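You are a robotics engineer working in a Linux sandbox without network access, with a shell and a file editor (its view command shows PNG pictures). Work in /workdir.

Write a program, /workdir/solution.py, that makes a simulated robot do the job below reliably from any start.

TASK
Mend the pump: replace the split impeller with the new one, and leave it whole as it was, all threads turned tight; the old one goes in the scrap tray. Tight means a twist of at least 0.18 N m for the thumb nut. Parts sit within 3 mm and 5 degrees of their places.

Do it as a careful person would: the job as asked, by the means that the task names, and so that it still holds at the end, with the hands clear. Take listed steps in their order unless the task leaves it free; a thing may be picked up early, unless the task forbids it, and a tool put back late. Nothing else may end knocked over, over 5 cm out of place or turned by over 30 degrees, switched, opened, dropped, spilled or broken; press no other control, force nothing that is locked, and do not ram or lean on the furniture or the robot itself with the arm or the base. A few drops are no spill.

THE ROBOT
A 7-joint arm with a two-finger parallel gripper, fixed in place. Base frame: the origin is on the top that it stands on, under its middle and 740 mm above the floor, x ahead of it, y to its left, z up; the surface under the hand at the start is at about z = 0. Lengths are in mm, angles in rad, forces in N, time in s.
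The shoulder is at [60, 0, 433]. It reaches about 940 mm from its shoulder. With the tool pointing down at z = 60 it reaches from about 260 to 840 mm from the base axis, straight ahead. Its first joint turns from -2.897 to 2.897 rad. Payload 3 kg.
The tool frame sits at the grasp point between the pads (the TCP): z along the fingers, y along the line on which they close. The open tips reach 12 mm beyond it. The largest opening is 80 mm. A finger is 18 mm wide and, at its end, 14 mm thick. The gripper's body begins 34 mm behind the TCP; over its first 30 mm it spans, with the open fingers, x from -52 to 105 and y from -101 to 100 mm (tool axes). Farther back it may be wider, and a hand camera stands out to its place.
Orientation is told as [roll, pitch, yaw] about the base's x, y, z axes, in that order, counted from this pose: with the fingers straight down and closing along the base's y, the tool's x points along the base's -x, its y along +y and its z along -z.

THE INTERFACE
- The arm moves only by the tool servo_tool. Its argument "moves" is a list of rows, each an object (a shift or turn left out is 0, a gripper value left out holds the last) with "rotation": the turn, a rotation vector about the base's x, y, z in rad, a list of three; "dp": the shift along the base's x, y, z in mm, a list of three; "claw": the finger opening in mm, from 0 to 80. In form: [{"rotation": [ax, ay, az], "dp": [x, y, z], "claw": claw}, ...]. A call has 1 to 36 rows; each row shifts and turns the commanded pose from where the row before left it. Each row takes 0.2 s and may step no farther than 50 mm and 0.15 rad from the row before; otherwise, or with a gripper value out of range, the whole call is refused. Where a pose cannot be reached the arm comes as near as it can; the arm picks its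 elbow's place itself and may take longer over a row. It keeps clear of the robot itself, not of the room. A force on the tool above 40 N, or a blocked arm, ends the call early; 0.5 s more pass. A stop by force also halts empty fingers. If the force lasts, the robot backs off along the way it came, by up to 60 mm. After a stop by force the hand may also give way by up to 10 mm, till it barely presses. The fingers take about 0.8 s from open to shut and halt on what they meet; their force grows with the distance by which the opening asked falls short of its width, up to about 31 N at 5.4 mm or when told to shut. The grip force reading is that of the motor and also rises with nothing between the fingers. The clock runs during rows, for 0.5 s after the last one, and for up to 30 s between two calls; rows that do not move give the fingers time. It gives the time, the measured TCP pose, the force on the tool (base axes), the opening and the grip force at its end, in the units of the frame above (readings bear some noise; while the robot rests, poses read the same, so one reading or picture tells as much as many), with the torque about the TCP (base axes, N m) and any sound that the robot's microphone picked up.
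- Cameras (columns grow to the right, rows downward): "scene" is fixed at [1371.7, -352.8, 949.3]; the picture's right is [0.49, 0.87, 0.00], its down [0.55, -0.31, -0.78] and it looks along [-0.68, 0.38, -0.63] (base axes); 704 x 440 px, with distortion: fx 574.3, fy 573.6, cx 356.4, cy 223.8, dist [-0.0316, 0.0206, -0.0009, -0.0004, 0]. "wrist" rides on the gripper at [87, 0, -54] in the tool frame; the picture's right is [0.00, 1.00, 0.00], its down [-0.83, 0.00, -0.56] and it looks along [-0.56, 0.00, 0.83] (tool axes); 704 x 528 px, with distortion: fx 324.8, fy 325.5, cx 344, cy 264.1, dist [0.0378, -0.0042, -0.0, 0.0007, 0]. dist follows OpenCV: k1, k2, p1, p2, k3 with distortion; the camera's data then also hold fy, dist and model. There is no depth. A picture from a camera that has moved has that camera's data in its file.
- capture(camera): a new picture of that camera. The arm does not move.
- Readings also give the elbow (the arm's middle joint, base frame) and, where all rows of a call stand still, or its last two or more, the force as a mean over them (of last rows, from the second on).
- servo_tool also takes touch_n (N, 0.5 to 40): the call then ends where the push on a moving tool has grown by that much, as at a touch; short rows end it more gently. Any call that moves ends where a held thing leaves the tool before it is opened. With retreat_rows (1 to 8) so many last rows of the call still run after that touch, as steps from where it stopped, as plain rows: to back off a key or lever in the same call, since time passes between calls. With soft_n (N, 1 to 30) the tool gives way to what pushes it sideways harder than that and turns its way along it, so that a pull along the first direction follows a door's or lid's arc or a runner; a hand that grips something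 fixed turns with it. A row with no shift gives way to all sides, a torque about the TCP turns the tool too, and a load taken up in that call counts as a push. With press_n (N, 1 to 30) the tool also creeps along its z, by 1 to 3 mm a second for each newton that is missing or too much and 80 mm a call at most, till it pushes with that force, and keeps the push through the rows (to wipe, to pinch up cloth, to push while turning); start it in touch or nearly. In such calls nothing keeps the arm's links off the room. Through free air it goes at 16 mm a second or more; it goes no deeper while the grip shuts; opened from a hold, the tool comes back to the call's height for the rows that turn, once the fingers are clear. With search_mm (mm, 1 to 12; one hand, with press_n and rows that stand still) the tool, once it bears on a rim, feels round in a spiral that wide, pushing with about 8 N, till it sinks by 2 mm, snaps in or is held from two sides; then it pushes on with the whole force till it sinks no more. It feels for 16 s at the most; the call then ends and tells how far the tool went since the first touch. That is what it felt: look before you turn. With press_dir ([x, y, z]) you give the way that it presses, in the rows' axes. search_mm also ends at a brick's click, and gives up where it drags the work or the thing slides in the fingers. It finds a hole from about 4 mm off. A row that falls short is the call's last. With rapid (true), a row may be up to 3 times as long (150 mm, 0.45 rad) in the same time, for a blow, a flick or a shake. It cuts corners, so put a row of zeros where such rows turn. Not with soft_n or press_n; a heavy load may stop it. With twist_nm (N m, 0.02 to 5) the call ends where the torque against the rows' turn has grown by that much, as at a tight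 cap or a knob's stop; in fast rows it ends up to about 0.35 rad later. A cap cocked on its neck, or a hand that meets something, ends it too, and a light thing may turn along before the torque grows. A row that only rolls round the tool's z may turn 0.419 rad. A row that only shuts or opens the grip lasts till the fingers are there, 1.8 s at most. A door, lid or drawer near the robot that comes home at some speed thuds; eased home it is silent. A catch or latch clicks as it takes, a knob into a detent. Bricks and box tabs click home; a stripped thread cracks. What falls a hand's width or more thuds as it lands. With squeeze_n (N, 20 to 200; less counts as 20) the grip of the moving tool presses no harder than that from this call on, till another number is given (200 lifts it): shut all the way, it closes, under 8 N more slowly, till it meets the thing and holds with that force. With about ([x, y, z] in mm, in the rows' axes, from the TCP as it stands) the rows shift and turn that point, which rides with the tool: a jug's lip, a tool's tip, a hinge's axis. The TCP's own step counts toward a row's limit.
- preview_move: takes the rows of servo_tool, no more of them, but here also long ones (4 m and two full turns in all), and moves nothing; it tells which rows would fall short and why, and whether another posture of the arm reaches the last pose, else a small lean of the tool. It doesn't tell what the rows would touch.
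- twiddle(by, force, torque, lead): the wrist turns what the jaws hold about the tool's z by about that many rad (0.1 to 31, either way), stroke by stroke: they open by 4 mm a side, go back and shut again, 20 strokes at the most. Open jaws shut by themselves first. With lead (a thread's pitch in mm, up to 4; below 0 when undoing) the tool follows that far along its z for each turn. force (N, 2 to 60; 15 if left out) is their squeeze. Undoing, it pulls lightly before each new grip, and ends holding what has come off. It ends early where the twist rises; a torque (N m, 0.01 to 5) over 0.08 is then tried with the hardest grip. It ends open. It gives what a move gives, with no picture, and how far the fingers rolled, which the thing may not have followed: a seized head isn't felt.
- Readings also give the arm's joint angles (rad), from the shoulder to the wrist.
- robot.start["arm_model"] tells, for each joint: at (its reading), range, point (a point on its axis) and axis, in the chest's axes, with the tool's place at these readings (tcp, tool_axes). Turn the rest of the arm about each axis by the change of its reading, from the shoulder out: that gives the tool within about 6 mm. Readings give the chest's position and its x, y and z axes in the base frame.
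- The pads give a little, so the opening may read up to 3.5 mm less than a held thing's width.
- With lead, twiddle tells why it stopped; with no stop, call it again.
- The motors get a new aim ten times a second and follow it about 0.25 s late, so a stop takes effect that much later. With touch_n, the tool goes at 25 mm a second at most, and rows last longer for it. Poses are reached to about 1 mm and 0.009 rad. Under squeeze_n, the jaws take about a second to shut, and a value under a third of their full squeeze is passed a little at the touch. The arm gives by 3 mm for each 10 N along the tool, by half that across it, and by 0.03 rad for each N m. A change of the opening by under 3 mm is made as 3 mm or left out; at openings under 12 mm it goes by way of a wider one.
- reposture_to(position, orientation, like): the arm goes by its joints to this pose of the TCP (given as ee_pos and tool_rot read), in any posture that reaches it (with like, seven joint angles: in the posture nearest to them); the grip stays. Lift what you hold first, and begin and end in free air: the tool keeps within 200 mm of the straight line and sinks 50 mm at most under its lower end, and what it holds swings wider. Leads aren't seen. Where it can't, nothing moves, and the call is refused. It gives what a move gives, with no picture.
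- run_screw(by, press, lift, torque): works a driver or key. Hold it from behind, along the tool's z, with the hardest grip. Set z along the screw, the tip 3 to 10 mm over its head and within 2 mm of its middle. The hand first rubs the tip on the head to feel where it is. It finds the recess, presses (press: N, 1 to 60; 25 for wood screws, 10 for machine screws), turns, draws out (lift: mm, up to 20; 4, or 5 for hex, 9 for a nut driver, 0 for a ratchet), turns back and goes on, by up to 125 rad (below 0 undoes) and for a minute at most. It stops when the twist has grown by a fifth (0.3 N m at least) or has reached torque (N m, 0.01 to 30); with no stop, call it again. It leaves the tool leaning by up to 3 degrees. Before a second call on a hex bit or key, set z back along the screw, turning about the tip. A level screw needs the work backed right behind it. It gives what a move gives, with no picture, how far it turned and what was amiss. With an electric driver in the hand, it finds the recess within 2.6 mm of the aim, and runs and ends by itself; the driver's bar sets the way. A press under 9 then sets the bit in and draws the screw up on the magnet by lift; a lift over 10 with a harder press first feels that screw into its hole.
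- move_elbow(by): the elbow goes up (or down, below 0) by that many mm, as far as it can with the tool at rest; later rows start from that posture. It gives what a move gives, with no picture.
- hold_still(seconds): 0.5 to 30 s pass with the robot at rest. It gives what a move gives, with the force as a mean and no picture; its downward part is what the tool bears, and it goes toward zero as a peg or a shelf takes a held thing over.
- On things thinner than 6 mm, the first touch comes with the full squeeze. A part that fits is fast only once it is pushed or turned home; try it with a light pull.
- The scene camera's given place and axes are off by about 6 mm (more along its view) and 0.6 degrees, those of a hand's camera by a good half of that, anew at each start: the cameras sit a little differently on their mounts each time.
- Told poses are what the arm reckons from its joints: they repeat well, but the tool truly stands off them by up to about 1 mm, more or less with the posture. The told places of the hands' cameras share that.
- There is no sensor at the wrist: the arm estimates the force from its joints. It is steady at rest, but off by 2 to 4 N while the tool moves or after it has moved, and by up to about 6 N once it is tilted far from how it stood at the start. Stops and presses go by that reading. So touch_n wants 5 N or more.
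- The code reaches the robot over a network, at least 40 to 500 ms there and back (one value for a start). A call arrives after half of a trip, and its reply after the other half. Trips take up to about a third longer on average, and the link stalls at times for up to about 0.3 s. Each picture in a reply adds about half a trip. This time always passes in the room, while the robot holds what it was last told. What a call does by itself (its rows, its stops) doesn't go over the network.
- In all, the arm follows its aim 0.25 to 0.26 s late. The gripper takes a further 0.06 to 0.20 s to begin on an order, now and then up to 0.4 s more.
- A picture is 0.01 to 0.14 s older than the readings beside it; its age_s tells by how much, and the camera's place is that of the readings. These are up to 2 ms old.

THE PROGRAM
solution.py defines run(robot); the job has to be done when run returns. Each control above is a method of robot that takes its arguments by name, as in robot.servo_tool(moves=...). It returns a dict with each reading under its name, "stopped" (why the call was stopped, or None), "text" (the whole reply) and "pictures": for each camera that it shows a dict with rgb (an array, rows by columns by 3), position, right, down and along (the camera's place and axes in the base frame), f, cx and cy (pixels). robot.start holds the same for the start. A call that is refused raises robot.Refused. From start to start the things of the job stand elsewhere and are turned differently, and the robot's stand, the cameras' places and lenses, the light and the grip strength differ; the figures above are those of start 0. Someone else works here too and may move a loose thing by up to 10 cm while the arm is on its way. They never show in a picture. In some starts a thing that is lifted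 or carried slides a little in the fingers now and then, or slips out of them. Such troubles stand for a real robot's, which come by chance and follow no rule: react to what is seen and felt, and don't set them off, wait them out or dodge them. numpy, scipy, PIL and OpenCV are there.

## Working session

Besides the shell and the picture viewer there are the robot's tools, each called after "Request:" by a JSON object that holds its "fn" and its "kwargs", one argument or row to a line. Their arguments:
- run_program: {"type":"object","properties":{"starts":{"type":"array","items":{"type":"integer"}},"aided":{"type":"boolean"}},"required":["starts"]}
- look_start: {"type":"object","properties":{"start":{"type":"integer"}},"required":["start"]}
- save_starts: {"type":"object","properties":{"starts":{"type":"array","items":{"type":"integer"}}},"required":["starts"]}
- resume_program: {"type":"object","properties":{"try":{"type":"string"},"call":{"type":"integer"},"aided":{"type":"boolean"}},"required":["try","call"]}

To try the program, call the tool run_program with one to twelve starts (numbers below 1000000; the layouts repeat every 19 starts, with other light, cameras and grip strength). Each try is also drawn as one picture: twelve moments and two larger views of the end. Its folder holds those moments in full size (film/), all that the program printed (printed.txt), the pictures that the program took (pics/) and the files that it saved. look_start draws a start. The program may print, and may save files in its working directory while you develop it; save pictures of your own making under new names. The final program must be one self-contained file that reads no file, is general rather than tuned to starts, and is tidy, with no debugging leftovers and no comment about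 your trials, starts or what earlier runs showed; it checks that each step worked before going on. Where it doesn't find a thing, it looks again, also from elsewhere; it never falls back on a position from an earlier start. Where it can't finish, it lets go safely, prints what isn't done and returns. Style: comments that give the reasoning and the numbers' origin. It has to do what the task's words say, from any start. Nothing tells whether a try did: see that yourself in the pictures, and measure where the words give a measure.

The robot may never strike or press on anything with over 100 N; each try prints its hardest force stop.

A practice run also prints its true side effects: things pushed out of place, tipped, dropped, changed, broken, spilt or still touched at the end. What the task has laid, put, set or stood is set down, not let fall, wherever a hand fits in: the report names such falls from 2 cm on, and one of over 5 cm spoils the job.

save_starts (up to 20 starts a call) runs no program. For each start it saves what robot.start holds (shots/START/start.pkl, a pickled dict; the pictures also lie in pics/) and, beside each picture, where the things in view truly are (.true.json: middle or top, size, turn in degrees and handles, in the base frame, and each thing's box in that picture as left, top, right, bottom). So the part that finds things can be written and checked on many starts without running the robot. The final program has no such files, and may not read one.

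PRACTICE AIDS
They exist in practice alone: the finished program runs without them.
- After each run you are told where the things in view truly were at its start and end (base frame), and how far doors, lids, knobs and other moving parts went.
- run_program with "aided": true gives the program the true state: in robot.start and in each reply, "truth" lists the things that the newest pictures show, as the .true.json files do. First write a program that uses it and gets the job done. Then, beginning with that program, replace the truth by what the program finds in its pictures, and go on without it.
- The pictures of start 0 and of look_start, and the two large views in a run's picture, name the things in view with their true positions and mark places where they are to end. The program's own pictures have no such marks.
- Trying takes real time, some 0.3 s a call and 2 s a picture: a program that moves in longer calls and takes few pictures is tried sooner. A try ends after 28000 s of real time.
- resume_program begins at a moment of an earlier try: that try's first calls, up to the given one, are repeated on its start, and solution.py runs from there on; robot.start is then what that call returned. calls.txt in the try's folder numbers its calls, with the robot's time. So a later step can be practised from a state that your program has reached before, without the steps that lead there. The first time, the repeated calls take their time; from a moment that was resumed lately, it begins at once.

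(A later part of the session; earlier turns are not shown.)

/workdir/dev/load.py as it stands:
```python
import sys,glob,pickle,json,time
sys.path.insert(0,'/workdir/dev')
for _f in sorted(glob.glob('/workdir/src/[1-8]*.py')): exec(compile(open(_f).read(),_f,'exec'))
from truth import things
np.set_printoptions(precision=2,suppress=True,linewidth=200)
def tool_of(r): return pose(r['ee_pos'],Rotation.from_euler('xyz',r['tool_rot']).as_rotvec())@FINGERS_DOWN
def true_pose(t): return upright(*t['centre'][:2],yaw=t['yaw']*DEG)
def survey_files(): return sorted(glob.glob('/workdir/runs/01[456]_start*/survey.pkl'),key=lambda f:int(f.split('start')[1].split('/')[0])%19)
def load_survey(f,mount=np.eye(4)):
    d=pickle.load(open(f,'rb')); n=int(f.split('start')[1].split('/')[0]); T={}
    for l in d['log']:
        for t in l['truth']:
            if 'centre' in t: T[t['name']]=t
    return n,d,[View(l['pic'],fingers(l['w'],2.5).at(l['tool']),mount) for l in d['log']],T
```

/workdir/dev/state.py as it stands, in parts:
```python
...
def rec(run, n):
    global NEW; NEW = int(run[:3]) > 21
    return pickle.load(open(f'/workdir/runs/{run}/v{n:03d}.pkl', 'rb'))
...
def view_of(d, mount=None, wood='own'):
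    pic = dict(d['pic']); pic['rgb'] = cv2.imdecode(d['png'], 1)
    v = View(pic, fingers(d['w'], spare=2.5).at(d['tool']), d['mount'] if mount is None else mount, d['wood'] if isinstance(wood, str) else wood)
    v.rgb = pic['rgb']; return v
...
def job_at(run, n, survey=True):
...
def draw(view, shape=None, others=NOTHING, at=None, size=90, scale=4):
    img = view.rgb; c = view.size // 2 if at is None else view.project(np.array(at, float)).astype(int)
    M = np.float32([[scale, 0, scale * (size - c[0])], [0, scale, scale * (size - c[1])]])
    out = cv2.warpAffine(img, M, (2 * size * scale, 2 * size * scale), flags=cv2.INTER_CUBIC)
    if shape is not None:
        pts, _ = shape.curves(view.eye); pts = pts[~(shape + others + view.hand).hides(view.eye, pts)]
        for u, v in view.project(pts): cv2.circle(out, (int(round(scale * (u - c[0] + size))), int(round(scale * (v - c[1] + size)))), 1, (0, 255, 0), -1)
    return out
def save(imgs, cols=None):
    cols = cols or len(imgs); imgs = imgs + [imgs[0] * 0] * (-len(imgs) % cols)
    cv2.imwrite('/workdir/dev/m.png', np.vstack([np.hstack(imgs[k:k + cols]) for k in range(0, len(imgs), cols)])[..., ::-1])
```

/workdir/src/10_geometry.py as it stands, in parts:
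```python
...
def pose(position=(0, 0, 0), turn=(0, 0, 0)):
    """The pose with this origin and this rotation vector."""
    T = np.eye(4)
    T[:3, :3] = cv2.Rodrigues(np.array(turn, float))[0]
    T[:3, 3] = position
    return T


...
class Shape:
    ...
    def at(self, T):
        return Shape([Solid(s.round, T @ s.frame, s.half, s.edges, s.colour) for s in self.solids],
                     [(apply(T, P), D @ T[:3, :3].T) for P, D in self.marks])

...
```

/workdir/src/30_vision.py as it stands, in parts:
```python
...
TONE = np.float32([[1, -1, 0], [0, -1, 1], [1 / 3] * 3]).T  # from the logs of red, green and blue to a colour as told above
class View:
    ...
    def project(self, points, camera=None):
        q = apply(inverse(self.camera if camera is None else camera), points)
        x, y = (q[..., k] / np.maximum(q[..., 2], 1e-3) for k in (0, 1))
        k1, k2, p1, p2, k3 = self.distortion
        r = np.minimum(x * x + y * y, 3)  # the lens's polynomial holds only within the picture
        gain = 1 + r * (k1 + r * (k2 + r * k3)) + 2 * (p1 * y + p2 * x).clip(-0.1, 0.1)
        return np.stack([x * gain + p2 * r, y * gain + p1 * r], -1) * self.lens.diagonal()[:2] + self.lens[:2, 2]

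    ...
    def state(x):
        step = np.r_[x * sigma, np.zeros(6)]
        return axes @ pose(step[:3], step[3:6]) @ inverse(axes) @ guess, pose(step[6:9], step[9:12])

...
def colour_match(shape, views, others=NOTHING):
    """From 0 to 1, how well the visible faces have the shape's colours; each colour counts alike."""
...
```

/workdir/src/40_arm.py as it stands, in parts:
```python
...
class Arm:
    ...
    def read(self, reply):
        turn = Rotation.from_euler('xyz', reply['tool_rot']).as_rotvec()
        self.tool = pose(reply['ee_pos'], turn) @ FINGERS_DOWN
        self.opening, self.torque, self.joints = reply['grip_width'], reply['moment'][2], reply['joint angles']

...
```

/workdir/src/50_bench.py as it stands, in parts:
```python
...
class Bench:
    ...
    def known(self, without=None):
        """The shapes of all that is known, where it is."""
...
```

```bash
cd /workdir; sed -n 1,290p src/60_job.py
```

```text
# --------------------------------------------------------------------------
# Handling the parts
# --------------------------------------------------------------------------

HOVER = 45.0  # from so high above its grip, the hand sees a whole part ahead of the fingers
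TIGHT = 0.2  # N m: the 0.18 asked for, and the error of the idle reading


class Hands(Bench):
    """Taking, carrying and putting down. Each step raises Trouble if it did not work."""

    def __init__(self, robot):
        super().__init__(robot)
        self.width = 26.0  # of the part that is being handled, where the fingers take it

    # ---- choosing poses

    def room_at(self, tool, width, points, spare=SPARE):
        """The room for the open hand to go down to this pose; far below zero if the arm can't reach it.
        A leaning hand may reach under something, so its way is checked up to the pump's height."""
        room = min(clearance(tool, width + spare, points[::20]), 12) if within_reach(tool) else -100  # a quick test first
        for up in range(0, 120 if lean_of(tool) > 3 * DEG else 40, 20):
            if room > CRAMPED:
                room = min(room, clearance(raised(tool, up), width + spare, points))
        return room

    def roomiest(self, groups, points, allowed=lambda choice: True):
        """`groups` are lists of (choice, tool pose, width), the most wanted list first. Returns the best choice
        of the first list in which the hand has its room; failing that, the least cramped of all; or None."""
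        def first_in_reach(options):
            options = islice((option for option in options if allowed(option[1])), 8)
            return next((choice for _, choice, tool in options if self.arm.can_reach(tool)), None)

        twist, cramped = twist_of(self.arm.tool), []
        for group in groups:
            rated = [(self.room_at(tool, width, points), choice, tool) for choice, tool, width in group]
            roomy = [option for option in rated if option[0] > 0]
            choice = first_in_reach(sorted(roomy, key=lambda option: abs(twist_of(option[2]) - twist) - option[0]))
            if choice is not None:
                return choice
            cramped += [option for option in rated if CRAMPED < option[0] <= 0]
        return first_in_reach(best_first(cramped))

    def choose_grasp(self, part, goals):
        """A straight grasp that also suits one of the poses that the part is to go to, if there is one. Else
        the hand is pitched as little as gets it to the part, which may stand in a corner or have fallen over.
        After that comes an ear, and last a slight hold with the pads' edges. None if there is no room at all,
        or if the part has rolled under the pump's outlet or ears."""
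        points, tilt = self.obstacles(part), tilt_of(part.pose)
        if not self.is_on_pump(part) and any(part.shape.at(raised(part.pose, up)).distance(points).min() < -3
                                             for up in range(40, 80, 10)):
            return None

        def lists():
            for wanted in (4, 0):
                yield [grasp for grasp in part.grasps(part.ways)
                       if any(self.room_at(goal @ grasp.pose, grasp.width, points) > wanted for goal in goals)]
            yield part.grasps(part.ways)
            full = [(0, back) for back in ((0, 3, 6) if tilt > 45 * DEG else (0,))]
            slight = list(product((0, 6, -6), (4, 8)))  # the pads reach 9 mm to each side, and 12 mm on
            for by_ear, offsets in [(False, full)] + [(True, full)] * bool(part.ear) + [(False, slight)]:
                for pitch in np.arange(0, 181, 5) * DEG:
                    if abs(pitch - tilt) < 55 * DEG:
                        yield part.grasps(range(0, 360, 5), pitch, offsets, by_ear)

        groups = ([(grasp, part.pose @ grasp.pose, grasp.width) for grasp in grasps] for grasps in lists())
        return self.roomiest(groups, points, part.allows)

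    def pushes(self, part, points):
        """Ways to push a part along with a fingertip: the hand's opening, and its poses from first to last. Those come
        first that bring it farthest from all that is tall (110 mm off, the hand can turn any way) and from the pump."""
        space = ndimage.distance_transform_edt(self.top & ~footprint(points[points[:, 2] > 30])) * CELL
        worth = np.minimum(space, 110) + 0.5 * np.linalg.norm(PLAN - self.pump[:3, 3], axis=2) * (space > 0)
        skin, middle, ways = apply(part.pose, part.skin), apply(part.pose, [part.middle]), []
        for heading in np.arange(0, 360, 20) * DEG:
            way = np.array([np.cos(heading), np.sin(heading), 0])
            for length in range(10, 70, 10):
                if part.shape.at(shifted(part.pose, way * length + (0, 0, 2))).distance(points).min() < -1:
                    break
                gain = worth[footprint(middle + way * length)][0] - worth[footprint(middle)][0]
                if gain > 5 and length % 30 == 0:
                    ways.append((gain, way, length))
        for _, way, length in best_first(ways):
            # The tip reaches `depth` down the part's side. It is that of both fingers, shut, or of either, wide open.
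            for depth, (opening, y), pitch, yaw in product((14, 7), ((0, 0), (78, 47), (78, -47)),
                                                           (0, 15, -15, 30, -30, 45), range(0, 360, 15)):
                tool = upright(yaw=yaw * DEG) @ pose(turn=(0, pitch * DEG, 0)) @ FINGERS_DOWN
                tip = apply(tool, [(u, y + v, 12) for u in (-9.5, 9.5) for v in ((-7, 7) if y else (-15, 15))])
                upper = skin[skin[:, 2] > skin[:, 2].max() - depth]
                tool = shifted(tool, np.r_[(upper.mean(0) - tip.mean(0))[:2], upper[:, 2].min() - tip[:, 2].min()])
                behind = np.ptp(tip @ way) / 2 + upper.mean(0) @ way - (upper @ way).min() + 4
                yield opening, [shifted(tool, way * (run - behind)) for run in np.linspace(0, length + 4, 3)]

    def choose_goal(self, lists, allowed=lambda goal: True):
        """Of these lists of poses for the held part, the pose that suits the hand best, or None."""
        groups = ([(goal, goal @ inverse(self.in_hand), self.width) for goal in goals] for goals in lists)
        return self.roomiest(groups, self.obstacles(), allowed)

    def choose_place(self, part, places):
        """A pose for the held part on one of these places: upright if the hand can manage, else as nearly so as
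        it can. If it would not rock onto its foot from there, it is laid on its side, in such a way that a hand
        which leans 45 degrees toward its head can take it again and right it further."""
        def tilted(angle):
            return inverse(self.in_hand) @ pose(turn=(0, angle, 0)) @ self.in_hand

        def leads_on(goal):
            if part is self.old or tilt_of(goal) < (part.rocks + 3) * DEG:
                return True
            x, y, _ = apply(goal, (0, 0, part.head[0]))
            tool = upright(x, y, 25, np.arctan2(goal[1, 2], goal[0, 2])) @ pose(turn=(0, 45 * DEG, 0)) @ FINGERS_DOWN
            return self.room_at(tool, part.head[1], self.obstacles()) > 5 and self.arm.can_reach(tool)

        def lists(angles):
            return ([part.rested(upright(yaw=yaw * DEG) @ tilted(side * DEG), place)
                     for yaw in range(0, 360, 20) for side in {angle, -angle}] for angle in angles for place in places)

        goal = self.choose_goal(lists(angle for angle in range(0, 130, 5) if not part.rocks < angle < 80), leads_on)
        if goal is None:  # then any way will do, for now
            goal = self.choose_goal(lists(range(0, 181, 10)))
        if goal is None:
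            raise DeadEnd(f'there is no room to put the {part.name} down')
        return goal

    def free_spots(self):
        """Places to set the held part aside, best first: near the pump, in easy reach, well clear of all
        else, and where the hand can turn freely. A hand that has to lean needs twice the room."""
        wanted = 85 if lean_of(self.in_hand) < 20 * DEG else 170
        free = self.bare & ~footprint(np.vstack([apply(thing.pose, thing.skin) for thing in self.placed()]))
        room = ndimage.distance_transform_edt(free) * CELL
        cost = (np.linalg.norm(PLAN - self.pump[:3, 3], axis=2) + 6 * np.maximum(wanted - room, 0)
                + 2 * self.crowding + 2 * np.maximum(RADIUS - 620, 0))
        if self.leaflet is not None:
            cost += 2 * np.maximum(150 - LEAFLET.at(self.leaflet).distance(PLAN), 0)
        cost[(room < 60) | (RADIUS < NEAR) | (RADIUS > FAR)] = np.inf  # the chamber's ears reach 49 mm out
        spots = []
        while len(spots) < 5 and np.isfinite(cost.min()):
            spots.append(PLAN[np.unravel_index(cost.argmin(), cost.shape)])
            cost[np.linalg.norm(PLAN - spots[-1], axis=2) < 70] = np.inf
        return spots

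    # ---- taking

    def holds(self):
        """The pads give, so the opening reads up to 3.5 mm less than the part is wide."""
        return -4.5 < self.arm.opening - self.width < 2.5

    def check_grip(self, part):
        if not self.holds():
            raise Trouble(f'the {part.name} is not between the fingers')

    def nudge(self, part):
        """Push a part out of a corner where it can't be taken, and see where it has gone."""
        arm, points = self.arm, self.obstacles(part)
        for opening, push in self.pushes(part, points):
            if (all(self.room_at(tool, opening, points, spare=0) > CRAMPED for tool in push)
                    and self.room_at(push[0], opening, apply(part.pose, part.skin), spare=0) > 0 and arm.can_reach(push[0])):
                arm.grip(opening)
                self.travel(raised(push[0], HOVER))
                if arm.feel(push[0], stride=4) < 3:
                    arm.feel(push[-1])
                arm.feel(raised(arm.tool, HOVER), stride=4, touch=20)
                part.lost = True
                return self.search(part)
        raise DeadEnd(f'there is no room to take the {part.name}')

    def reach(self, part, choose):
        """Bring the open fingers round the part, in the grasp that choose() gives. The part is looked at from
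        above and again between the fingers, because someone may have moved it meanwhile."""
        arm = self.arm
        for _ in range(4):
            before, choice = part.pose, choose()
            if choice is None:
                self.nudge(part)
                continue
            grasp, self.width = choice
            arm.grip(self.width + SPARE)
            self.travel(raised(part.pose @ grasp, HOVER))
            if not self.sight(part, [self.look()]):
                break
            if gap(before, part.pose) > 6:
                continue
            arm.trim(kept_out(raised(part.pose @ grasp, HOVER - 15)))
            before = part.pose
            if arm.feel(part.pose @ grasp, stride=4) > 3 or not self.sight(part, [self.look()]) or gap(before, part.pose) > 4:
                break
            return arm.trim(part.pose @ grasp)
        raise Trouble(f'the fingers did not get round the {part.name}')

    def pick(self, part, goals):
        """Take a part and lift it, feeling for a snag till it is off its studs or shaft."""
        arm = self.arm
        self.reach(part, lambda: self.choose_grasp(part, goals))
        arm.grip(0)
        self.check_grip(part)
        rise = max(part.entry + 6 - self.off_seat(part)[2, 3], 10) if self.is_on_pump(part) else 10
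        self.held, self.in_hand = part, inverse(arm.tool) @ part.pose
        if arm.feel(raised(arm.tool, rise), stride=4, touch=16) > 4 and self.holds():
            self.let_go(part)
            raise Trouble(f'the {part.name} does not come up')
        self.check_grip(part)

    # ---- putting down

    def carry(self, part, goal, above):
        """Bring the held part over the goal, and take a picture."""
        self.travel(raised(goal, above) @ inverse(self.in_hand))
        self.check_grip(part)
        return self.look()

    def let_go(self, part):
        """Take the push off the part, open, rise, and look at it."""
        arm = self.arm
        part.pose, self.held = arm.tool @ self.in_hand, None
        arm.run([{'dp': [0, 0, 1.0]}, {'claw': self.width + SPARE}])
        arm.rise(HOVER)
        return [self.look()]

    def set_down(self, part, place):
        """Lower the held part onto the place below it, 1.5 mm farther than it should take, so that
        it can't drop. Returns pictures that show where it has come to rest."""
        arm, goal = self.arm, self.choose_place(part, [place])
        tool = goal @ inverse(self.in_hand)
        arm.follow(between(arm.tool, raised(tool, arm.tool[2, 3] - tool[2, 3])), [raised(tool, 14)], stride=20)
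        arm.feel(raised(tool, -1.5))
        self.check_grip(part)
        views = self.let_go(part)
        part.pose = part.rested(levelled(goal), place)
        part.lost = tilt_of(goal) > (part.rocks + 3) * DEG or not self.sight(part, views)
        return self.search(part) if part.lost else views

    def place_under(self, part, goal):
        return np.r_[apply(goal, part.middle)[:2], apply(goal, part.corners)[:, 2].min()]

    def is_clear(self, place, radius, colour, view):
        """Whether the floor round a place shows nothing but its own colour, but for specks of 200 mm^2 in all."""
        cells = PLAN[np.linalg.norm(PLAN[..., :2] - place[:2], axis=2) < radius] + (0, 0, place[2])
        return (looks_of(colour, cells, [view], self.load().at(self.arm.tool)) < 0.1).sum() * CELL ** 2 < 200

    def park(self, part):
        """Set the held part down on a free spot, having seen that nothing has been moved onto it."""
        for _ in range(4):
            goal = self.choose_place(part, self.free_spots())
            view, place = self.carry(part, goal, 70), self.place_under(part, goal)
            self.sight_held(view)
            if self.is_clear(place, 50, WOOD, view):
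                return self.set_down(part, place)
            self.bare[np.linalg.norm(PLAN - place, axis=2) < 50] = False
        raise Trouble(f'there is no free place for the {part.name}')

    def scrap(self, part):
        """Set the held part down in the tray, as near to its middle as the arm reaches."""
        tray = self.tray
        for _ in range(4):
            if tray.lost:
                self.search(tray)
            before = tray.pose
            # These keep an impeller 10 mm off the tray's walls.
            places = [(x, y, TRAY_FLOOR) for x in (0, -15, 15, -30, 30) for y in (0, -15, 15)]
            goal = self.choose_place(part, apply(before, sorted(places, key=np.linalg.norm)))
            view, place = self.carry(part, goal, 70), self.place_under(part, goal)
            self.sight_held(view)
            tray.lost = not self.sight(tray, [view]) or not self.is_clear(place, 25, DARK, view)
            if not tray.lost and gap(before, tray.pose) < 6:
                if not (self.sight(tray, self.set_down(part, place)) and self.is_in_tray(part)):
                    tray.lost = True
                    raise Trouble(f'the {part.name} is not in the tray')
                return
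        raise Trouble('the tray is not where it was seen')

    # ---- fitting

    def seats(self, part):
        """Where a part may sit. An impeller has six like ways; all else goes back just as it was."""
        return [self.pump @ part.seat @ upright(yaw=k * part.period) for k in range(6 if part is self.new else 1)]

    def offer(self, part, seat):
        """Line the held part up just over its studs or shaft; `seat` is in the pump's frame. Part and
        pump are seen in one picture, so what is wrong with the camera's place drops out."""
        arm = self.arm
        view = self.carry(part, self.pump @ seat, part.entry + 12)
        for _ in range(4):
            if not self.sight_held(view):
                raise Trouble(f'the {part.name} cannot be made out in the hand')
            self.refit_pump([view])
            goal = raised(self.pump @ seat, part.entry + 4) @ inverse(self.in_hand)
            if lean_of(goal) > 6 * DEG:
                raise Trouble(f'the {part.name} has swung in the fingers')
            far = gap(goal, arm.tool) > 1.5 or np.linalg.norm(turn_of(goal @ inverse(arm.tool))) > 0.025
```

```bash
cd /workdir; sed -n 290,530p src/60_job.py; cat dev/state.py dev/tr.sh dev/sub.py dev/mkresume.py
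```

```text
            far = gap(goal, arm.tool) > 1.5 or np.linalg.norm(turn_of(goal @ inverse(arm.tool))) > 0.025
            arm.trim(goal)
            if not far:
                break
            view = self.look()

    def check_home(self, part, seat, views):
        """See that a part which has been let go sits on its seat."""
        part.pose = self.pump @ seat
        self.refit_pump(views)
        guesses = [raised(self.pump @ seat, lift) for lift in (0, 4, 8)]
        T = self.match(part, views, guesses, (0.3, 0.3, 2, 0.005, 0.005, 0.05))
        if T is not None:
            part.pose = T
        if T is None or not self.is_home(part):
            raise Trouble(f'the {part.name} is not on its seat')

    def seat(self, part, seat):
        """Lower the held part over its studs or shaft. If it sticks, lift it and line it up anew."""
        arm = self.arm
        for _ in range(3):
            self.offer(part, seat)
            is_down = arm.sink(raised(self.pump @ seat, -1.5) @ inverse(self.in_hand), touch=14)
            self.check_grip(part)
            if is_down:
                return self.check_home(part, seat, self.let_go(part))
            arm.feel(raised(self.pump @ seat, part.entry + 7) @ inverse(self.in_hand), stride=4, touch=16)
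        raise Trouble(f'the {part.name} does not go home')

    # ---- threads

    def hand_at_nut(self, nut, lift, twist):
        """The tool on the nut's stud, with the nut `lift` above its seat."""
        seat = self.pump @ nut.seat
        return tool_at(*bearing(seat[:3, 3]), seat[2, 3] + lift + nut.head[0], twist)

    def swing(self, nut):
        """The two twists between which the hand swings at this nut: half a turn, or less if room is short."""
        points, twists = self.obstacles(nut), TWIST_MIDDLE + np.arange(-11, 12) * 0.2
        rooms = np.array([self.room_at(self.hand_at_nut(nut, 0, twist), nut.head[1], points) for twist in twists])
        for steps in (16, 12, 8, 5):
            k = max(range(len(twists) - steps),
                    key=lambda k: rooms[k:k + steps + 1].min() - 0.1 * abs(twists[k] + 0.1 * steps - TWIST_MIDDLE))
            if rooms[k:k + steps + 1].min() > CRAMPED:
                return twists[k], twists[k + steps]
        raise Trouble('there is no room to turn the thumb nut')

    def reach_nut(self, nut, twist):
        """Bring the open fingers round a nut on its stud. Returns how far it is above its seat."""
        lift = max(self.off_seat(nut)[2, 3], 0)
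        self.reach(nut, lambda: Grasp(inverse(nut.pose) @ self.hand_at_nut(nut, lift, twist), nut.head[1]))
        return lift

    def stroke(self, nut, lift, start, end):
        """Open, swing to `start`, take hold and turn to `end`, following the thread. Returns the nut's new lift."""
        arm, travel, height = self.arm, (end - start) * LEAD, np.clip(lift, 0, THREAD)
        twist = twist_of(arm.tool)
        if abs(start - twist) > 0.1:
            arm.roll(start - twist, first=[{'claw': self.width + SPARE}])
        arm.roll(end - start, travel, rows_along([arm.tool, self.hand_at_nut(nut, height, start)]) + [{'claw': 0}])
        self.check_grip(nut)
        nut.pose = raised(self.pump @ nut.seat, np.clip(lift + travel, 0, THREAD))
        return lift + travel

    def unscrew(self, nut):
        """Turn the nut off its stud and lift it. A light pull shows whether it is free."""
        arm, (start, end) = self.arm, self.swing(nut)
        lift = self.reach_nut(nut, start)
        while lift < 3 * THREAD:
            lift = self.stroke(nut, lift, start, end)
            if lift > THREAD + 0.2 * PITCH:
                before = arm.tool
                if arm.feel(raised(before, 6), stride=2) < 2:
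                    self.held, self.in_hand = nut, inverse(self.hand_at_nut(nut, THREAD, end)) @ nut.pose
                    arm.feel(raised(arm.tool, 8), stride=4, touch=16)
                    return self.check_grip(nut)
                arm.feel(before)  # back down before the fingers open, in case it was free after all
        raise Trouble('the thumb nut does not come off')

    def screw_on(self, nut):
        """Start the held nut on its stud, turning it about its own axis under a light push, and tighten it."""
        arm, (end, start) = self.arm, self.swing(nut)
        yaw = yaw_of(inverse(self.pump @ nut.seat) @ self.hand_at_nut(nut, 0, start) @ self.in_hand)
        seat = nut.seat @ upright(yaw=yaw)
        self.offer(nut, seat)
        if not arm.sink(raised(self.pump @ seat, THREAD - 2) @ inverse(self.in_hand), stride=2):
            raise Trouble('the thumb nut does not go onto its stud')
        self.check_grip(nut)
        axis = apply(arm.tool @ self.in_hand, (0, 0, nut.head[0])) - arm.tool[:3, 3]
        arm.roll(end - twist_of(arm.tool), step=0.14, press_n=7, about=list(axis))
        self.check_grip(nut)
        nut.pose, self.held = arm.tool @ self.in_hand, None
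        self.tighten(nut, THREAD + (end - start) * LEAD)

    def tighten(self, nut, lift):
        """Run the nut between the fingers down from `lift` above its seat, and turn it tight.

        Near the seat it goes in steps of 0.15 rad, with a torque reading after each: for a quarter turn past
        the seat at least, and till the mean of the last eight passes TIGHT (one alone scatters by 0.1 N m).
        From the seat on, the torque rises by 0.4 N m a rad till the pads slip on the knob, at about 0.4 N m,
        which spares the thread. (A stop by twist_nm would let the hand spring back and undo the nut a little.)"""
        arm, (end, start) = self.arm, self.swing(nut)
        arm.grip(self.width + SPARE)
        arm.trim(self.hand_at_nut(nut, lift, twist_of(arm.tool)))
        idle, torques, step = arm.idle_torque(), [], 0.15
        while lift > (start - end) * LEAD:
            lift = self.stroke(nut, lift, start, end)
        lift = self.stroke(nut, lift, start, start - step)
        while lift > -PITCH / 4 or np.mean(torques[-8:]) < TIGHT:
            if lift < -3 * PITCH:
                raise Trouble('the thumb nut does not get tight')
            if twist_of(arm.tool) < end + step:
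                lift = self.stroke(nut, lift, start, start - step)
            arm.roll(-step)
            lift -= step * LEAD
            torques.append(arm.torque - idle)
        self.check_grip(nut)
        arm.grip(self.width + SPARE)
        arm.rise(HOVER)
        self.check_home(nut, nut.seat, [self.look()])


# --------------------------------------------------------------------------
# The job
# --------------------------------------------------------------------------

class Job(Hands):
    """Each step starts from how things stand, so after a mishap it can simply be tried again."""

    slipped = None  # the part that last fell out of the fingers

    def take(self, part, goals=()):
        if self.held is part:
            return
        off = self.off_seat(part)
        if part in self.nuts and np.hypot(*off[:2, 3]) < 3 and abs(off[2, 3]) < THREAD + 1:
            self.unscrew(part)
        else:
            self.pick(part, goals)

    def take_off(self, part):
        if self.held is part or self.is_on_pump(part):
            self.take(part)
            self.park(part)

    def throw_out(self, part):
        """If it has slipped and fallen into the tray, one try is made to take it up and set it down properly."""
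        slipped, self.slipped = self.slipped, None
        if part in (self.held, slipped) or not self.is_in_tray(part):
            self.take(part)
            self.scrap(part)

    def put_on(self, part):
        """A part that is still held after a mishap, or could only be had with the
        hand pitched, is first set down where there is room to take it straight."""
        if self.held is part:
            self.park(part)
        if self.is_home(part):
            if part in self.nuts:
                self.tighten(part, self.reach_nut(part, self.swing(part)[1]))
            return
        for _ in range(4):
            self.take(part, [] if part in self.nuts else self.seats(part))
            if lean_of(self.in_hand) < 5 * DEG:
                if part in self.nuts:
                    return self.screw_on(part)
                goal = self.choose_goal([self.seats(part)])
                if goal is not None:
                    return self.seat(part, inverse(self.pump) @ goal)
            self.park(part)
        raise Trouble(f'the {part.name} cannot be held so that it fits')

    def back_off(self, part):
        """After a mishap: get clear. Unless the part is still in the hand, it has to be looked for."""
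        arm = self.arm
        if self.held and not self.holds():
            part.pose, self.held, self.slipped = arm.tool @ self.in_hand, None, part
        if not self.held:
            part.lost = True
            arm.grip(max(arm.opening, self.width + SPARE))
        arm.feel(kept_out(raised(arm.tool, np.clip(LOW - arm.tool[2, 3], 1, 70))), stride=5, touch=20)

    def persist(self, step, part):
        for tries_left in reversed(range(12)):
            try:
                if part.lost:
                    self.search(part)
                self.unwind()
                return step(part)
            except Trouble as trouble:
                self.back_off(part)
                if not tries_left or isinstance(trouble, DeadEnd):
                    raise

    def inspect(self):
        """A last look at the pump, from all round."""
        views = self.look_round(self.pump[:3, 3], 215)
        for part in [self.chamber, self.cover] + self.nuts:
            self.check_home(part, part.seat, views)

    def leave(self):
        """Put down what is still held, and take the hand well clear."""
        try:
            if self.held:
                self.park(self.held)
        finally:
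            self.arm.rise(max(300 - self.arm.tool[2, 3], 0))

    def mend(self):
        """The steps of the leaflet, in its order."""
        steps = ([('find the pump, the new impeller and the tray', self.survey)]
                 + [(f'take off the {part.name}', self.persist, self.take_off, part)
                    for part in self.nuts + [self.cover, self.chamber]]
                 + [('put the split impeller in the tray', self.persist, self.throw_out, self.old)]
                 + [(f'fit the {part.name}', self.persist, self.put_on, part)
                    for part in [self.new, self.chamber, self.cover] + self.nuts]
                 + [('see that the pump is whole', self.inspect)])
        for k, (_, step, *arguments) in enumerate(steps):
            try:
                step(*arguments)
            except Trouble as trouble:
                print(f'Stopped, because {trouble}. Not done:', '; '.join(name for name, *_ in steps[k:]))
                return
        print('The pump is mended.')


def run(robot):
    job = Job(robot)
    job.mend()
    try:
        job.leave()
    except Trouble as trouble:
        print(f'Not done: put down the last part, because {trouble}')
exec(open('/workdir/dev/load.py').read())
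import pickle, glob
np.set_printoptions(precision=2, suppress=True, linewidth=200)
NEW = False
def rec(run, n):
    global NEW; NEW = int(run[:3]) > 21
    return pickle.load(open(f'/workdir/runs/{run}/v{n:03d}.pkl', 'rb'))
def count(run): return len(glob.glob(f'/workdir/runs/{run}/v*.pkl'))
def view_of(d, mount=None, wood='own'):
    pic = dict(d['pic']); pic['rgb'] = cv2.imdecode(d['png'], 1)
    v = View(pic, fingers(d['w'], spare=2.5).at(d['tool']), d['mount'] if mount is None else mount, d['wood'] if isinstance(wood, str) else wood)
    v.rgb = pic['rgb']; return v
class _FakeRobot:
    start = dict(tool_rot=[0, 0, 0], ee_pos=[500, 0, 300], grip_width=80, moment=[0, 0, 0], **{'joint angles': [0] * 7})
def set_state(job, d):
    job.arm.tool, job.arm.opening, job.mount, job.wood, job.pump, job.leaflet = d['tool'], d['w'], d['mount'], d['wood'], d['pump'], d['leaflet']
    for t, (_, p, o) in zip(job.things, d['things']): t.pose, t.lost = p, (o if d.get('v2', True) and NEW else p is None)
    job.held = None if d['held'] is None else job.things[d['held']]; job.in_hand = d['in_hand']
def job_at(run, n, survey=True):
    job = Job(_FakeRobot())
    if survey:
        first = next(k for k in range(9, 40) if rec(run, k)['things'][0][1] is not None)
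        d = rec(run, first); set_state(job, d)
        views = job.views = [view_of(rec(run, k), d['mount']) for k in range(first - 8, first)]
        job.map_table(views)
        job.clutter = clutter(views, job.known() + STAND + ARM_FOOT)
        job.top &= ~ndimage.binary_dilation(footprint(job.clutter[job.clutter[:, 2] > 20]), iterations=2)
        job.fixed = np.vstack([job.fixed, job.clutter, MOTOR.at(job.pump).skin(4)] + ([] if job.leaflet is None else [LEAFLET.at(job.leaflet).skin(7)]))
    set_state(job, rec(run, n)); return job
def P(T): return 'None' if T is None else f"{T[:3,3].round(1)} yaw {yaw_of(T)/DEG:.1f} tilt {tilt_of(T)/DEG:.1f}"
def draw(view, shape=None, others=NOTHING, at=None, size=90, scale=4):
    img = view.rgb; c = view.size // 2 if at is None else view.project(np.array(at, float)).astype(int)
    M = np.float32([[scale, 0, scale * (size - c[0])], [0, scale, scale * (size - c[1])]])
    out = cv2.warpAffine(img, M, (2 * size * scale, 2 * size * scale), flags=cv2.INTER_CUBIC)
    if shape is not None:
        pts, _ = shape.curves(view.eye); pts = pts[~(shape + others + view.hand).hides(view.eye, pts)]
        for u, v in view.project(pts): cv2.circle(out, (int(round(scale * (u - c[0] + size))), int(round(scale * (v - c[1] + size)))), 1, (0, 255, 0), -1)
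    return out
def save(imgs, cols=None):
    cols = cols or len(imgs); imgs = imgs + [imgs[0] * 0] * (-len(imgs) % cols)
    cv2.imwrite('/workdir/dev/m.png', np.vstack([np.hstack(imgs[k:k + cols]) for k in range(0, len(imgs), cols)])[..., ::-1])
#!/bin/bash
# tr.sh run occurrence before after
f=/workdir/runs/$1/log.txt; n=$(grep -n "TROUBLE\|TEST DROP" $f | sed -n ${2}p | cut -d: -f1); sed -n "$((n-$3)),$((n+$4))p" $f | sed 's/^ *//; s/ Mz .* q7 [-0-9.]*//' | cut -c1-${W:-190}
def sub(p, *pairs):
    s=open(p).read()
    for a,b in pairs:
        assert s.count(a)==1,(p,a,s.count(a))
        s=s.replace(a,b)
    open(p,'w').write(s)
"""mkresume.py run n 'statements' : solution.py that restores the state of LOOK n and runs statements with job."""
import sys, zlib, base64, re
exec(open('/workdir/dev/state.py').read())
run_, n = sys.argv[1], int(sys.argv[2]); job = job_at(run_, n)
st = dict(mount=job.mount, wood=job.wood, pump=job.pump, leaflet=job.leaflet, bare=job.bare, top=job.top, crowding=job.crowding.astype(np.float32), fixed=job.fixed.astype(np.float32), in_hand=job.in_hand)
st = dict(st=st, things=[(t.pose, t.lost) for t in job.things], held=job.things.index(job.held) if job.held else None)
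blob = base64.b64encode(zlib.compress(pickle.dumps(st))).decode()
src = ''.join(open(f).read() for f in sorted(glob.glob('/workdir/src/*.py')))
src += f'''
import zlib, base64
def _run(robot):
    job = Job(robot); d = pickle.loads(zlib.decompress(base64.b64decode({blob!r})))
    job.__dict__.update(d['st'])
    for t, (p, l) in zip(job.things, d['things']): t.pose, t.lost = p, l
    job.held = None if d['held'] is None else job.things[d['held']]
    if job.held: job.width = job.held.head[1]
    exec({sys.argv[3]!r}, globals(), dict(job=job, arm=job.arm, robot=robot))
'''
open('/workdir/solution.py', 'w').write(src)
print(re.search(rf'LOOK {n} \(call (\d+)\)', open(f'/workdir/runs/{run_}/log.txt').read()).group(0), len(src))
```

```bash
cd /workdir; W=200 dev/tr.sh 037_start200 2 22 6; grep -n "SPOT\|TROUBLE\|TEST" runs/037_start200/log.txt | cut -c1-220 | head -30
```

```text
match(thumb nut) -> [499.9 -79.3   0. ] yaw -20.0 tilt 0.0
pick(thumb nut, ()) call 134 t 300.8
reach(thumb nut, .) call 134 t 300.8
choose_grasp(thumb nut) -> [ 0.   0.  29.5] yaw 180.0 tilt 180.0 w 26
>135  1 [0. 0. 0.]  -> [496.8, -78.8, 82.5] [0.017, -0.534, -0.373] w 43.1 F [-1.9, -1.6, 1.0]
>136  11 [ 3.1 -0.5 -8. ]  -> [500.1, -78.9, 74.3] [-0.003, 0.005, -0.35] w 43.1 F [-0.4, -0.6, 1.3]
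LOOK 31 (call 137) T: thumb nut [498.0, -81.0] z [0.0, 32.0] yaw 66.0 tilt 0
~fit 0.87 moved [-0.8 -0.5 -0. ] [-0. -0. -0.]
match(thumb nut) -> [499.1 -79.9   0. ] yaw -20.0 tilt 0.0
>138  3 [ -1.   -1.  -14.8]  -> [499.2, -80.6, 59.4] [0.002, 0.0, -0.344] w 43.1 F [0.2, -0.2, 1.7]
>139  3 [-0.1  0.7  0.1]  -> [499.5, -79.7, 59.3] [0.002, 0.0, -0.352] w 43.1 F [0.3, -0.1, 2.4]
>140  8 [ -0.4  -0.2 -29.8] {'touch_n': 12} -> [499.0, -79.9, 30.5] [0.002, 0.0, -0.352] w 43.1 F [-1.6, -0.8, 2.0]
LOOK 32 (call 141) T: thumb nut [498.0, -81.0] z [0.0, 32.0] yaw 66.0 tilt 0
~fit 0.84 moved [-0.  -0.   0.1] [-0. -0. -0.]
match(thumb nut) -> [499.1 -79.9   0.1] yaw -20.0 tilt 0.0
>142  3 [ 0.1 -0.  -0.9]  -> [499.2, -79.2, 29.6] [-0.007, 0.0, -0.344] w 43.1 F [-0.3, -1.5, 0.6]
>143  3 [-0.1 -0.7 -0. ]  -> [499.2, -79.7, 29.2] [0.002, 0.0, -0.353] w 43.1 F [-0.3, -0.7, 0.8]
>144  1 [0. 0. 0.]  -> [499.2, -79.7, 29.2] [0.002, 0.0, -0.353] w 24.6 F [-0.3, -0.6, 0.9]
>145  3 [ 0.  0. 10.] {'touch_n': 16} -> [499.0, -79.6, 38.9] [0.002, 0.0, -0.353] w 24.6 F [-0.9, -2.5, 0.8]
>146  29 [ -9.  269.6 136.1]  -> [489.1, 189.1, 175.0] [-0.004, -0.004, 0.241] w 24.6 F [0.1, -0.8, 1.3]
>147  1 [0. 0. 0.]  -> [489.1, 189.0, 174.9] [-0.004, -0.004, 0.241] w 30.6 F [0.1, -0.9, 1.5]
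>148  4 [0. 0. 0.]  -> [489.1, 189.1, 174.9] [-0.004, -0.004, 0.241] w 0.0 F [0.1, -0.8, 1.4]
TEST DROP thumb nut
back_off(thumb nut) call 148 t 324.6
>149  1 [0. 0. 0.]  -> [489.0, 189.1, 174.8] [-0.004, -0.004, 0.241] w 43.3 F [0.1, -0.8, 1.5]
>150  2 [0.  0.  5.2] {'touch_n': 20} -> [489.2, 189.4, 180.2] [-0.004, -0.004, 0.243] w 43.3 F [-0.9, -0.9, 0.3]
search(thumb nut) call 150 t 326.8
>151  17 [ 0.8  0.6 -0.2]  -> [490.9, 190.7, 180.3] [0.005, 0.005, -1.131] w 43.3 F [-1.3, -2.1, 1.7]
LOOK 33 (call 152) T: inlet cover [500.0, 145.0] z [96.0, 117.0] yaw 0.0 tilt 0
24:  SPOT scrap tray views 8 fallen False -> True [769.5  19.9   0. ] yaw 160.9 tilt 0.0 cpu 2.6 | T [770.0, 21.0, 15.0] yaw 162.0 tilt 0
25:  SPOT new impeller views 8 fallen False -> True [513.8 267.3   0.4] yaw 19.6 tilt 0.0 cpu 2.8 | T [513.0, 268.0, 11.0] yaw -40.0 tilt 0
122:TEST DROP thumb nut
135:  SPOT thumb nut views 4 fallen True -> True [554.4 209.5  12.5] yaw 173.3 tilt 89.0 cpu 5.9 | T [554.0, 226.0, 13.0] yaw 180.0 tilt 90 | T [472.0, 117.0, 118.0] yaw 0.0 tilt 0
189:      SPOT thumb nut views 4 fallen True -> True [482.6 -83.5   9.1] yaw 40.3 tilt 77.8 cpu 4.9 | T [494.0, -73.0, 12.0] yaw 133.0 tilt 79 | T [472.0, 117.0, 118.0] yaw 0.0 tilt 0
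257:TEST DROP thumb nut
270:  SPOT thumb nut views 4 fallen True -> True [599.1 149.9   9.8] yaw -78.0 tilt 78.2 cpu 4.8 | T [595.0, 134.0, 12.0] yaw -170.0 tilt 79 | T [472.0, 117.0, 118.0] yaw 0.0 tilt 0
292:  SPOT new impeller views 4 fallen False -> True [529.9 315.8   0.4] yaw 3.8 tilt 0.0 cpu 1.7 | T [529.0, 315.0, 11.0] yaw 3.0 tilt 0
314:  !! TROUBLE the new impeller is not between the fingers
327:  SPOT new impeller views 4 fallen True -> True [529.2 315.7   0.3] yaw 3.0 tilt 0.0 cpu 21.5 | T [529.0, 315.0, 11.0] yaw 3.0 tilt 0
351:  !! TROUBLE the new impeller is not between the fingers
364:  SPOT new impeller views 4 fallen True -> True [529.2 315.8   0.1] yaw 3.0 tilt 0.0 cpu 16.3 | T [529.0, 315.0, 11.0] yaw 3.0 tilt 0
390:  !! TROUBLE the new impeller is not between the fingers
403:  SPOT new impeller views 4 fallen True -> True [529.3 315.7   0.6] yaw 3.2 tilt 0.0 cpu 17.8 | T [529.0, 315.0, 11.0] yaw 3.0 tilt 0
431:  !! TROUBLE the new impeller is not between the fingers
444:  SPOT new impeller views 4 fallen True -> True [529.2 315.7   0.2] yaw 3.0 tilt 0.0 cpu 16.0 | T [529.0, 315.0, 11.0] yaw 3.0 tilt 0
472:  !! TROUBLE the new impeller is not between the fingers
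485:  SPOT new impeller views 4 fallen True -> True [529.4 315.7   0.7] yaw 3.0 tilt 0.0 cpu 16.7 | T [529.0, 315.0, 11.0] yaw 3.0 tilt 0
510:  !! TROUBLE the new impeller is not between the fingers
523:  SPOT new impeller views 4 fallen True -> True [529.1 315.5   0.7] yaw 3.0 tilt 0.0 cpu 16.8 | T [529.0, 315.0, 11.0] yaw 3.0 tilt 0
548:  !! TROUBLE the new impeller is not between the fingers
561:  SPOT new impeller views 4 fallen True -> True [529.2 315.5   0.5] yaw 3.1 tilt 0.0 cpu 16.5 | T [529.0, 315.0, 11.0] yaw 3.0 tilt 0
587:  !! TROUBLE the new impeller is not between the fingers
600:  SPOT new impeller views 4 fallen True -> True [529.3 315.6   0.3] yaw 2.7 tilt 0.0 cpu 16.5 | T [529.0, 315.0, 11.0] yaw 3.0 tilt 0
626:  !! TROUBLE the new impeller is not between the fingers
639:  SPOT new impeller views 4 fallen True -> True [529.3 315.7   0.5] yaw 3.0 tilt 0.0 cpu 15.5 | T [529.0, 315.0, 11.0] yaw 3.0 tilt 0
665:  !! TROUBLE the new impeller is not between the fingers
678:  SPOT new impeller views 4 fallen True -> True [529.3 315.5   0.1] yaw 3.1 tilt 0.0 cpu 15.4 | T [529.0, 315.0, 11.0] yaw 3.0 tilt 0
702:  !! TROUBLE the new impeller is not between the fingers
715:  SPOT new impeller views 4 fallen True -> True [529.3 315.5   0.2] yaw 2.9 tilt 0.0 cpu 17.3 | T [529.0, 315.0, 11.0] yaw 3.0 tilt 0
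```

```bash
cd /workdir; grep -n "SPOT\|TROUBLE\|TEST\|nudge" runs/037_start206/log.txt | cut -c1-220 | head -20;  W=200 dev/tr.sh 037_start206 2 22 3
```

```text
24:  SPOT scrap tray views 8 fallen False -> True [798.3 152.2  -0.8] yaw -0.2 tilt 0.0 cpu 2.8 | T [800.0, 155.0, 15.0] yaw 0.0 tilt 0
25:  SPOT new impeller views 8 fallen False -> True [654.9 198.6  -0.3] yaw -2.1 tilt 0.0 cpu 2.9 | T [655.0, 200.0, 11.0] yaw -121.0 tilt 0
127:TEST DROP thumb nut
140:  SPOT thumb nut views 4 fallen True -> True [565.5 169.6  -1.2] yaw 0.0 tilt 0.0 cpu 5.4 | T [567.0, 170.0, 16.0] yaw -129.0 tilt 0 | T [522.0, 66.0, 118.0] yaw 0.0 tilt 0
164:    SPOT thumb nut views 1 fallen False -> False  cpu 0.1 | T [567.0, 170.0, 16.0] yaw -129.0 tilt 0 | T [522.0, 66.0, 118.0] yaw 0.0 tilt 0
165:    !! TROUBLE the fingers did not get round the thumb nut
178:  SPOT thumb nut views 4 fallen True -> True [565.8 169.7  -0.9] yaw 0.0 tilt 0.0 cpu 5.7 | T [567.0, 170.0, 16.0] yaw -129.0 tilt 0 | T [522.0, 66.0, 118.0] yaw 0.0 tilt 0
205:    SPOT thumb nut views 1 fallen False -> False  cpu 0.1 | T [567.0, 170.0, 16.0] yaw -129.0 tilt 0 | T [522.0, 66.0, 118.0] yaw 0.0 tilt 0
206:    !! TROUBLE the fingers did not get round the thumb nut
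219:  SPOT thumb nut views 4 fallen True -> True [566.  169.6  -0.5] yaw 0.0 tilt 0.0 cpu 5.7 | T [567.0, 170.0, 16.0] yaw -129.0 tilt 0 | T [522.0, 66.0, 118.0] yaw 0.0 tilt 0
246:    SPOT thumb nut views 1 fallen False -> False  cpu 0.1 | T [567.0, 170.0, 16.0] yaw -129.0 tilt 0 | T [522.0, 66.0, 118.0] yaw 0.0 tilt 0
247:    !! TROUBLE the fingers did not get round the thumb nut
260:  SPOT thumb nut views 4 fallen True -> True [565.9 169.6  -0.9] yaw 0.0 tilt 0.0 cpu 6.2 | T [567.0, 170.0, 16.0] yaw -129.0 tilt 0 | T [522.0, 66.0, 118.0] yaw 0.0 tilt 0
287:    SPOT thumb nut views 1 fallen False -> False  cpu 0.1 | T [567.0, 170.0, 16.0] yaw -129.0 tilt 0 | T [522.0, 66.0, 118.0] yaw 0.0 tilt 0
288:    !! TROUBLE the fingers did not get round the thumb nut
301:  SPOT thumb nut views 4 fallen True -> True [565.6 169.5  -1. ] yaw 0.0 tilt 0.0 cpu 6.6 | T [567.0, 170.0, 16.0] yaw -129.0 tilt 0 | T [522.0, 66.0, 118.0] yaw 0.0 tilt 0
326:    SPOT thumb nut views 1 fallen False -> False  cpu 0.1 | T [567.0, 170.0, 16.0] yaw -129.0 tilt 0 | T [522.0, 66.0, 118.0] yaw 0.0 tilt 0
327:    !! TROUBLE the fingers did not get round the thumb nut
340:  SPOT thumb nut views 4 fallen True -> True [565.9 169.6  -1. ] yaw -0.0 tilt 0.0 cpu 6.6 | T [567.0, 170.0, 16.0] yaw -129.0 tilt 0 | T [522.0, 66.0, 118.0] yaw 0.0 tilt 0
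365:    SPOT thumb nut views 1 fallen False -> False  cpu 0.1 | T [567.0, 170.0, 16.0] yaw -129.0 tilt 0 | T [522.0, 66.0, 118.0] yaw 0.0 tilt 0
~fit 0.49 moved [ 0.1  0.1 -0. ] [-0.   0.  -1.2]
~fit 0.73 moved [ 0.   0.  -0.1] [ 0.   0.  -5.9]
match(new impeller) -> [654.9 199.5  -0.6] yaw -1.9 tilt 0.0
pick(thumb nut, ()) call 88 t 216.7
reach(thumb nut, .) call 88 t 216.7
preview every row is in reach
choose_grasp(thumb nut) -> [ 0.   0.  32.6] yaw 110.0 tilt 150.0 w 26
>90  1 [0. 0. 0.]  -> [564.8, 170.2, 180.1] [-0.002, 0.004, -1.223] w 43.4 F [-0.9, 0.2, 1.2]
>91  12 [   0.7   -0.6 -103.6]  -> [565.4, 169.7, 76.4] [-0.002, -0.529, -1.224] w 43.4 F [-1.2, 0.1, 0.9]
LOOK 19 (call 92) T: thumb nut [567.0, 170.0] z [0.0, 32.0] yaw -129.0 tilt 0
~fit 0.71 moved [ 0.8 -0.6  0. ] [-0. -0. -0.]
match(thumb nut) -> [566.2 169.   -1.2] yaw -0.0 tilt 0.0
>93  3 [  0.8  -0.7 -14.9]  -> [566.2, 168.9, 61.8] [0.0, -0.527, -1.216] w 43.4 F [-1.5, 1.0, 0.7]
>94  8 [  0.    0.1 -30.3] {'touch_n': 12} -> [566.5, 169.2, 31.4] [0.0, -0.525, -1.225] w 43.4 F [-0.6, 1.6, 0.9]
LOOK 20 (call 95) T: thumb nut [567.0, 170.0] z [0.0, 32.0] yaw -129.0 tilt 0
~fit 0.60 moved [0.5 0.2 0.2] [ 0.  0. -0.]
~fit 0.60 moved [-3.4  0.1  0.1] [ 0. -0.  0.]
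~fit 0.21 moved [-1.6  0.2  0.2] [ 0.  0. -0.]
~fit 0.62 moved [ 0.3 -3.4  0.2] [ 0.   0.  -0.1]
~fit 0.58 moved [0.6 4.  0.1] [0.  0.  0.2]
match(thumb nut) -> None
SPOT thumb nut views 1 fallen False -> False  cpu 0.1 | T [567.0, 170.0, 16.0] yaw -129.0 tilt 0 | T [522.0, 66.0, 118.0] yaw 0.0 tilt 0
!! TROUBLE the fingers did not get round the thumb nut
back_off(thumb nut) call 95 t 233.3
>96  1 [0. 0. 0.]  -> [566.5, 169.2, 31.5] [0.0, -0.525, -1.225] w 43.4 F [-0.6, 1.6, 0.9]
>97  14 [ 0.  0. 70.] {'touch_n': 20} -> [566.5, 169.1, 101.1] [0.0, -0.525, -1.225] w 43.4 F [-0.2, -0.1, -0.7]
```

```bash
cd /workdir; sed -n 293,316p runs/037_start200/log.txt | sed 's/^ *//' | cut -c1-220; grep -n "w 1[0-9]\.\| w [0-9]\.[0-9] " runs/034_start100*/log.txt | grep -o "start[0-9]*\| w [0-9.]*" | paste - - | sort | uniq -c | awk '{print $2,$4}' | tr '\n' ';' | cut -c1-2500
```

```text
pick(new impeller, ()) call 158 t 344.9
reach(new impeller, .) call 158 t 344.9
choose_grasp(new impeller) -> [-2.3 -6.3 34.8] yaw -110.0 tilt 175.0 w 14
>159  1 [0. 0. 0.]  -> [490.2, 190.2, 180.3] [0.002, -0.002, -2.768] w 31.5 F [-0.3, -0.5, 0.4] Mz 0.01 q3 -0.553 q7 -3.409
>160  26 [  37.9  119.2 -100. ]  -> [527.9, 309.6, 80.3] [0.0, -0.091, 1.291] w 31.5 F [-1.6, -1.0, 1.5] Mz -0.07 q3 -0.571 q7 -1.482
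LOOK 37 (call 161) T: new impeller [529.0, 315.0] z [0.0, 22.0] yaw 3.0 tilt 0
~fit 0.76 moved [-0.7  0.2 -0. ] [-0.   0.  -0.7]
~fit 0.75 moved [-0. -0.  0.] [-0.  0. -0.]
~fit 0.47 moved [0. 0. 0.] [ 0.   0.  -0.9]
~fit 0.48 moved [-0.  0.  0.] [-0.  -0.  -0.3]
match(new impeller) -> [529.2 315.9   0.4] yaw 3.1 tilt 0.0
>162  3 [ -0.6  -0.  -15.1]  -> [527.1, 309.1, 64.9] [0.0, -0.084, 1.276] w 31.5 F [1.2, -1.3, 0.0] Mz 0.02 q3 -0.55 q7 -1.471
>163  8 [  0.2   0.5 -29.7] {'touch_n': 12} -> [527.0, 310.3, 35.0] [0.0, -0.091, 1.278] w 31.5 F [-0.4, -0.2, 2.5] Mz -0.05 q3 -0.503 q7 -1.52
LOOK 38 (call 164) T: new impeller [529.0, 315.0] z [0.0, 22.0] yaw 3.0 tilt 0
~fit 0.69 moved [-0.4 -0.1 -0.1] [0.  0.  0.1]
~fit 0.68 moved [ 0.   0.1 -0.1] [ 0.  0. -0.]
~fit 0.45 moved [0.1 0.  0. ] [ 0.   0.  -0.4]
~fit 0.44 moved [0.  0.  0.1] [ 0.   0.  -0.4]
match(new impeller) -> [528.8 315.9   0.3] yaw 3.2 tilt 0.0
>165  3 [-0.1 -0.8  0.1]  -> [526.9, 309.6, 35.4] [0.0, -0.082, 1.276] w 31.5 F [0.3, 0.5, 2.4] Mz -0.08 q3 -0.51 q7 -1.506
>166  1 [0. 0. 0.]  -> [526.9, 309.6, 35.4] [0.0, -0.082, 1.276] w 0.0 F [0.3, 0.4, 2.4] Mz -0.08 q3 -0.51 q7 -1.506
!! TROUBLE the new impeller is not between the fingers
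back_off(new impeller) call 166 t 374.8
>167  1 [0. 0. 0.]  -> [526.9, 309.6, 35.3] [0.0, -0.082, 1.276] w 31.0 F [0.4, 0.4, 2.5] Mz -0.07 q3 -0.51 q7 -1.506
w start1008;w start1002;w start1003;w start1008;w start1000;w start1007;w start1008;w start1003;w start1004;w start1009;w start1002;w start1006;w start1007;w start1008;w start1009;w start1000;w start1001;w start1003;w start1004;w start1007;w start1003;w start1004;w start1005;w start1009;w start1003;w start1006;w start1007;w start1009;start1000 12.7;start1000 26.5;start1000 ;start1001 13.0;start1001 26.5;start1001 ;start1002 ;start1005 12.9;start1005 13.1;start1005 ;start1006 ;start1009 ;
```

```bash
cd /workdir; cat > dev/t1.py <<'E'
exec(open('/workdir/dev/state.py').read())
job = job_at('037_start206', 20, survey=False); v = view_of(rec('037_start206', 20)); nut = job.nuts[0]
print(colour_match(nut.shape.at(nut.pose), [v], job.known(nut)), v.wood)
v0 = view_of(rec('037_start206', 19))
a = draw(v, nut.shape.at(nut.pose), at=nut.pose[:3,3]+(0,0,20), size=110, scale=2)
b = draw(v0, None, at=nut.pose[:3,3]+(0,0,20), size=110, scale=2)
u = v.project(nut.pose[:3,3]+(0,0,31)).astype(int); print(v.rgb[u[1], u[0]], (v.logs[u[1],u[0]]@TONE - v.wood))
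u = v.project(nut.pose[:3,3]+(0,0,31) + 0*(v.eye-nut.pose[:3,3])).astype(int)
c = draw(v, None, at=nut.pose[:3,3]+(0,0,20), size=110, scale=2)
save([b,c,a])
E
python3 dev/t1.py
```

```text
0.06774522731830547 [ 0.14 -0.29  4.53]
[54 29 25] [ 0.42  0.16 -0.85]
```

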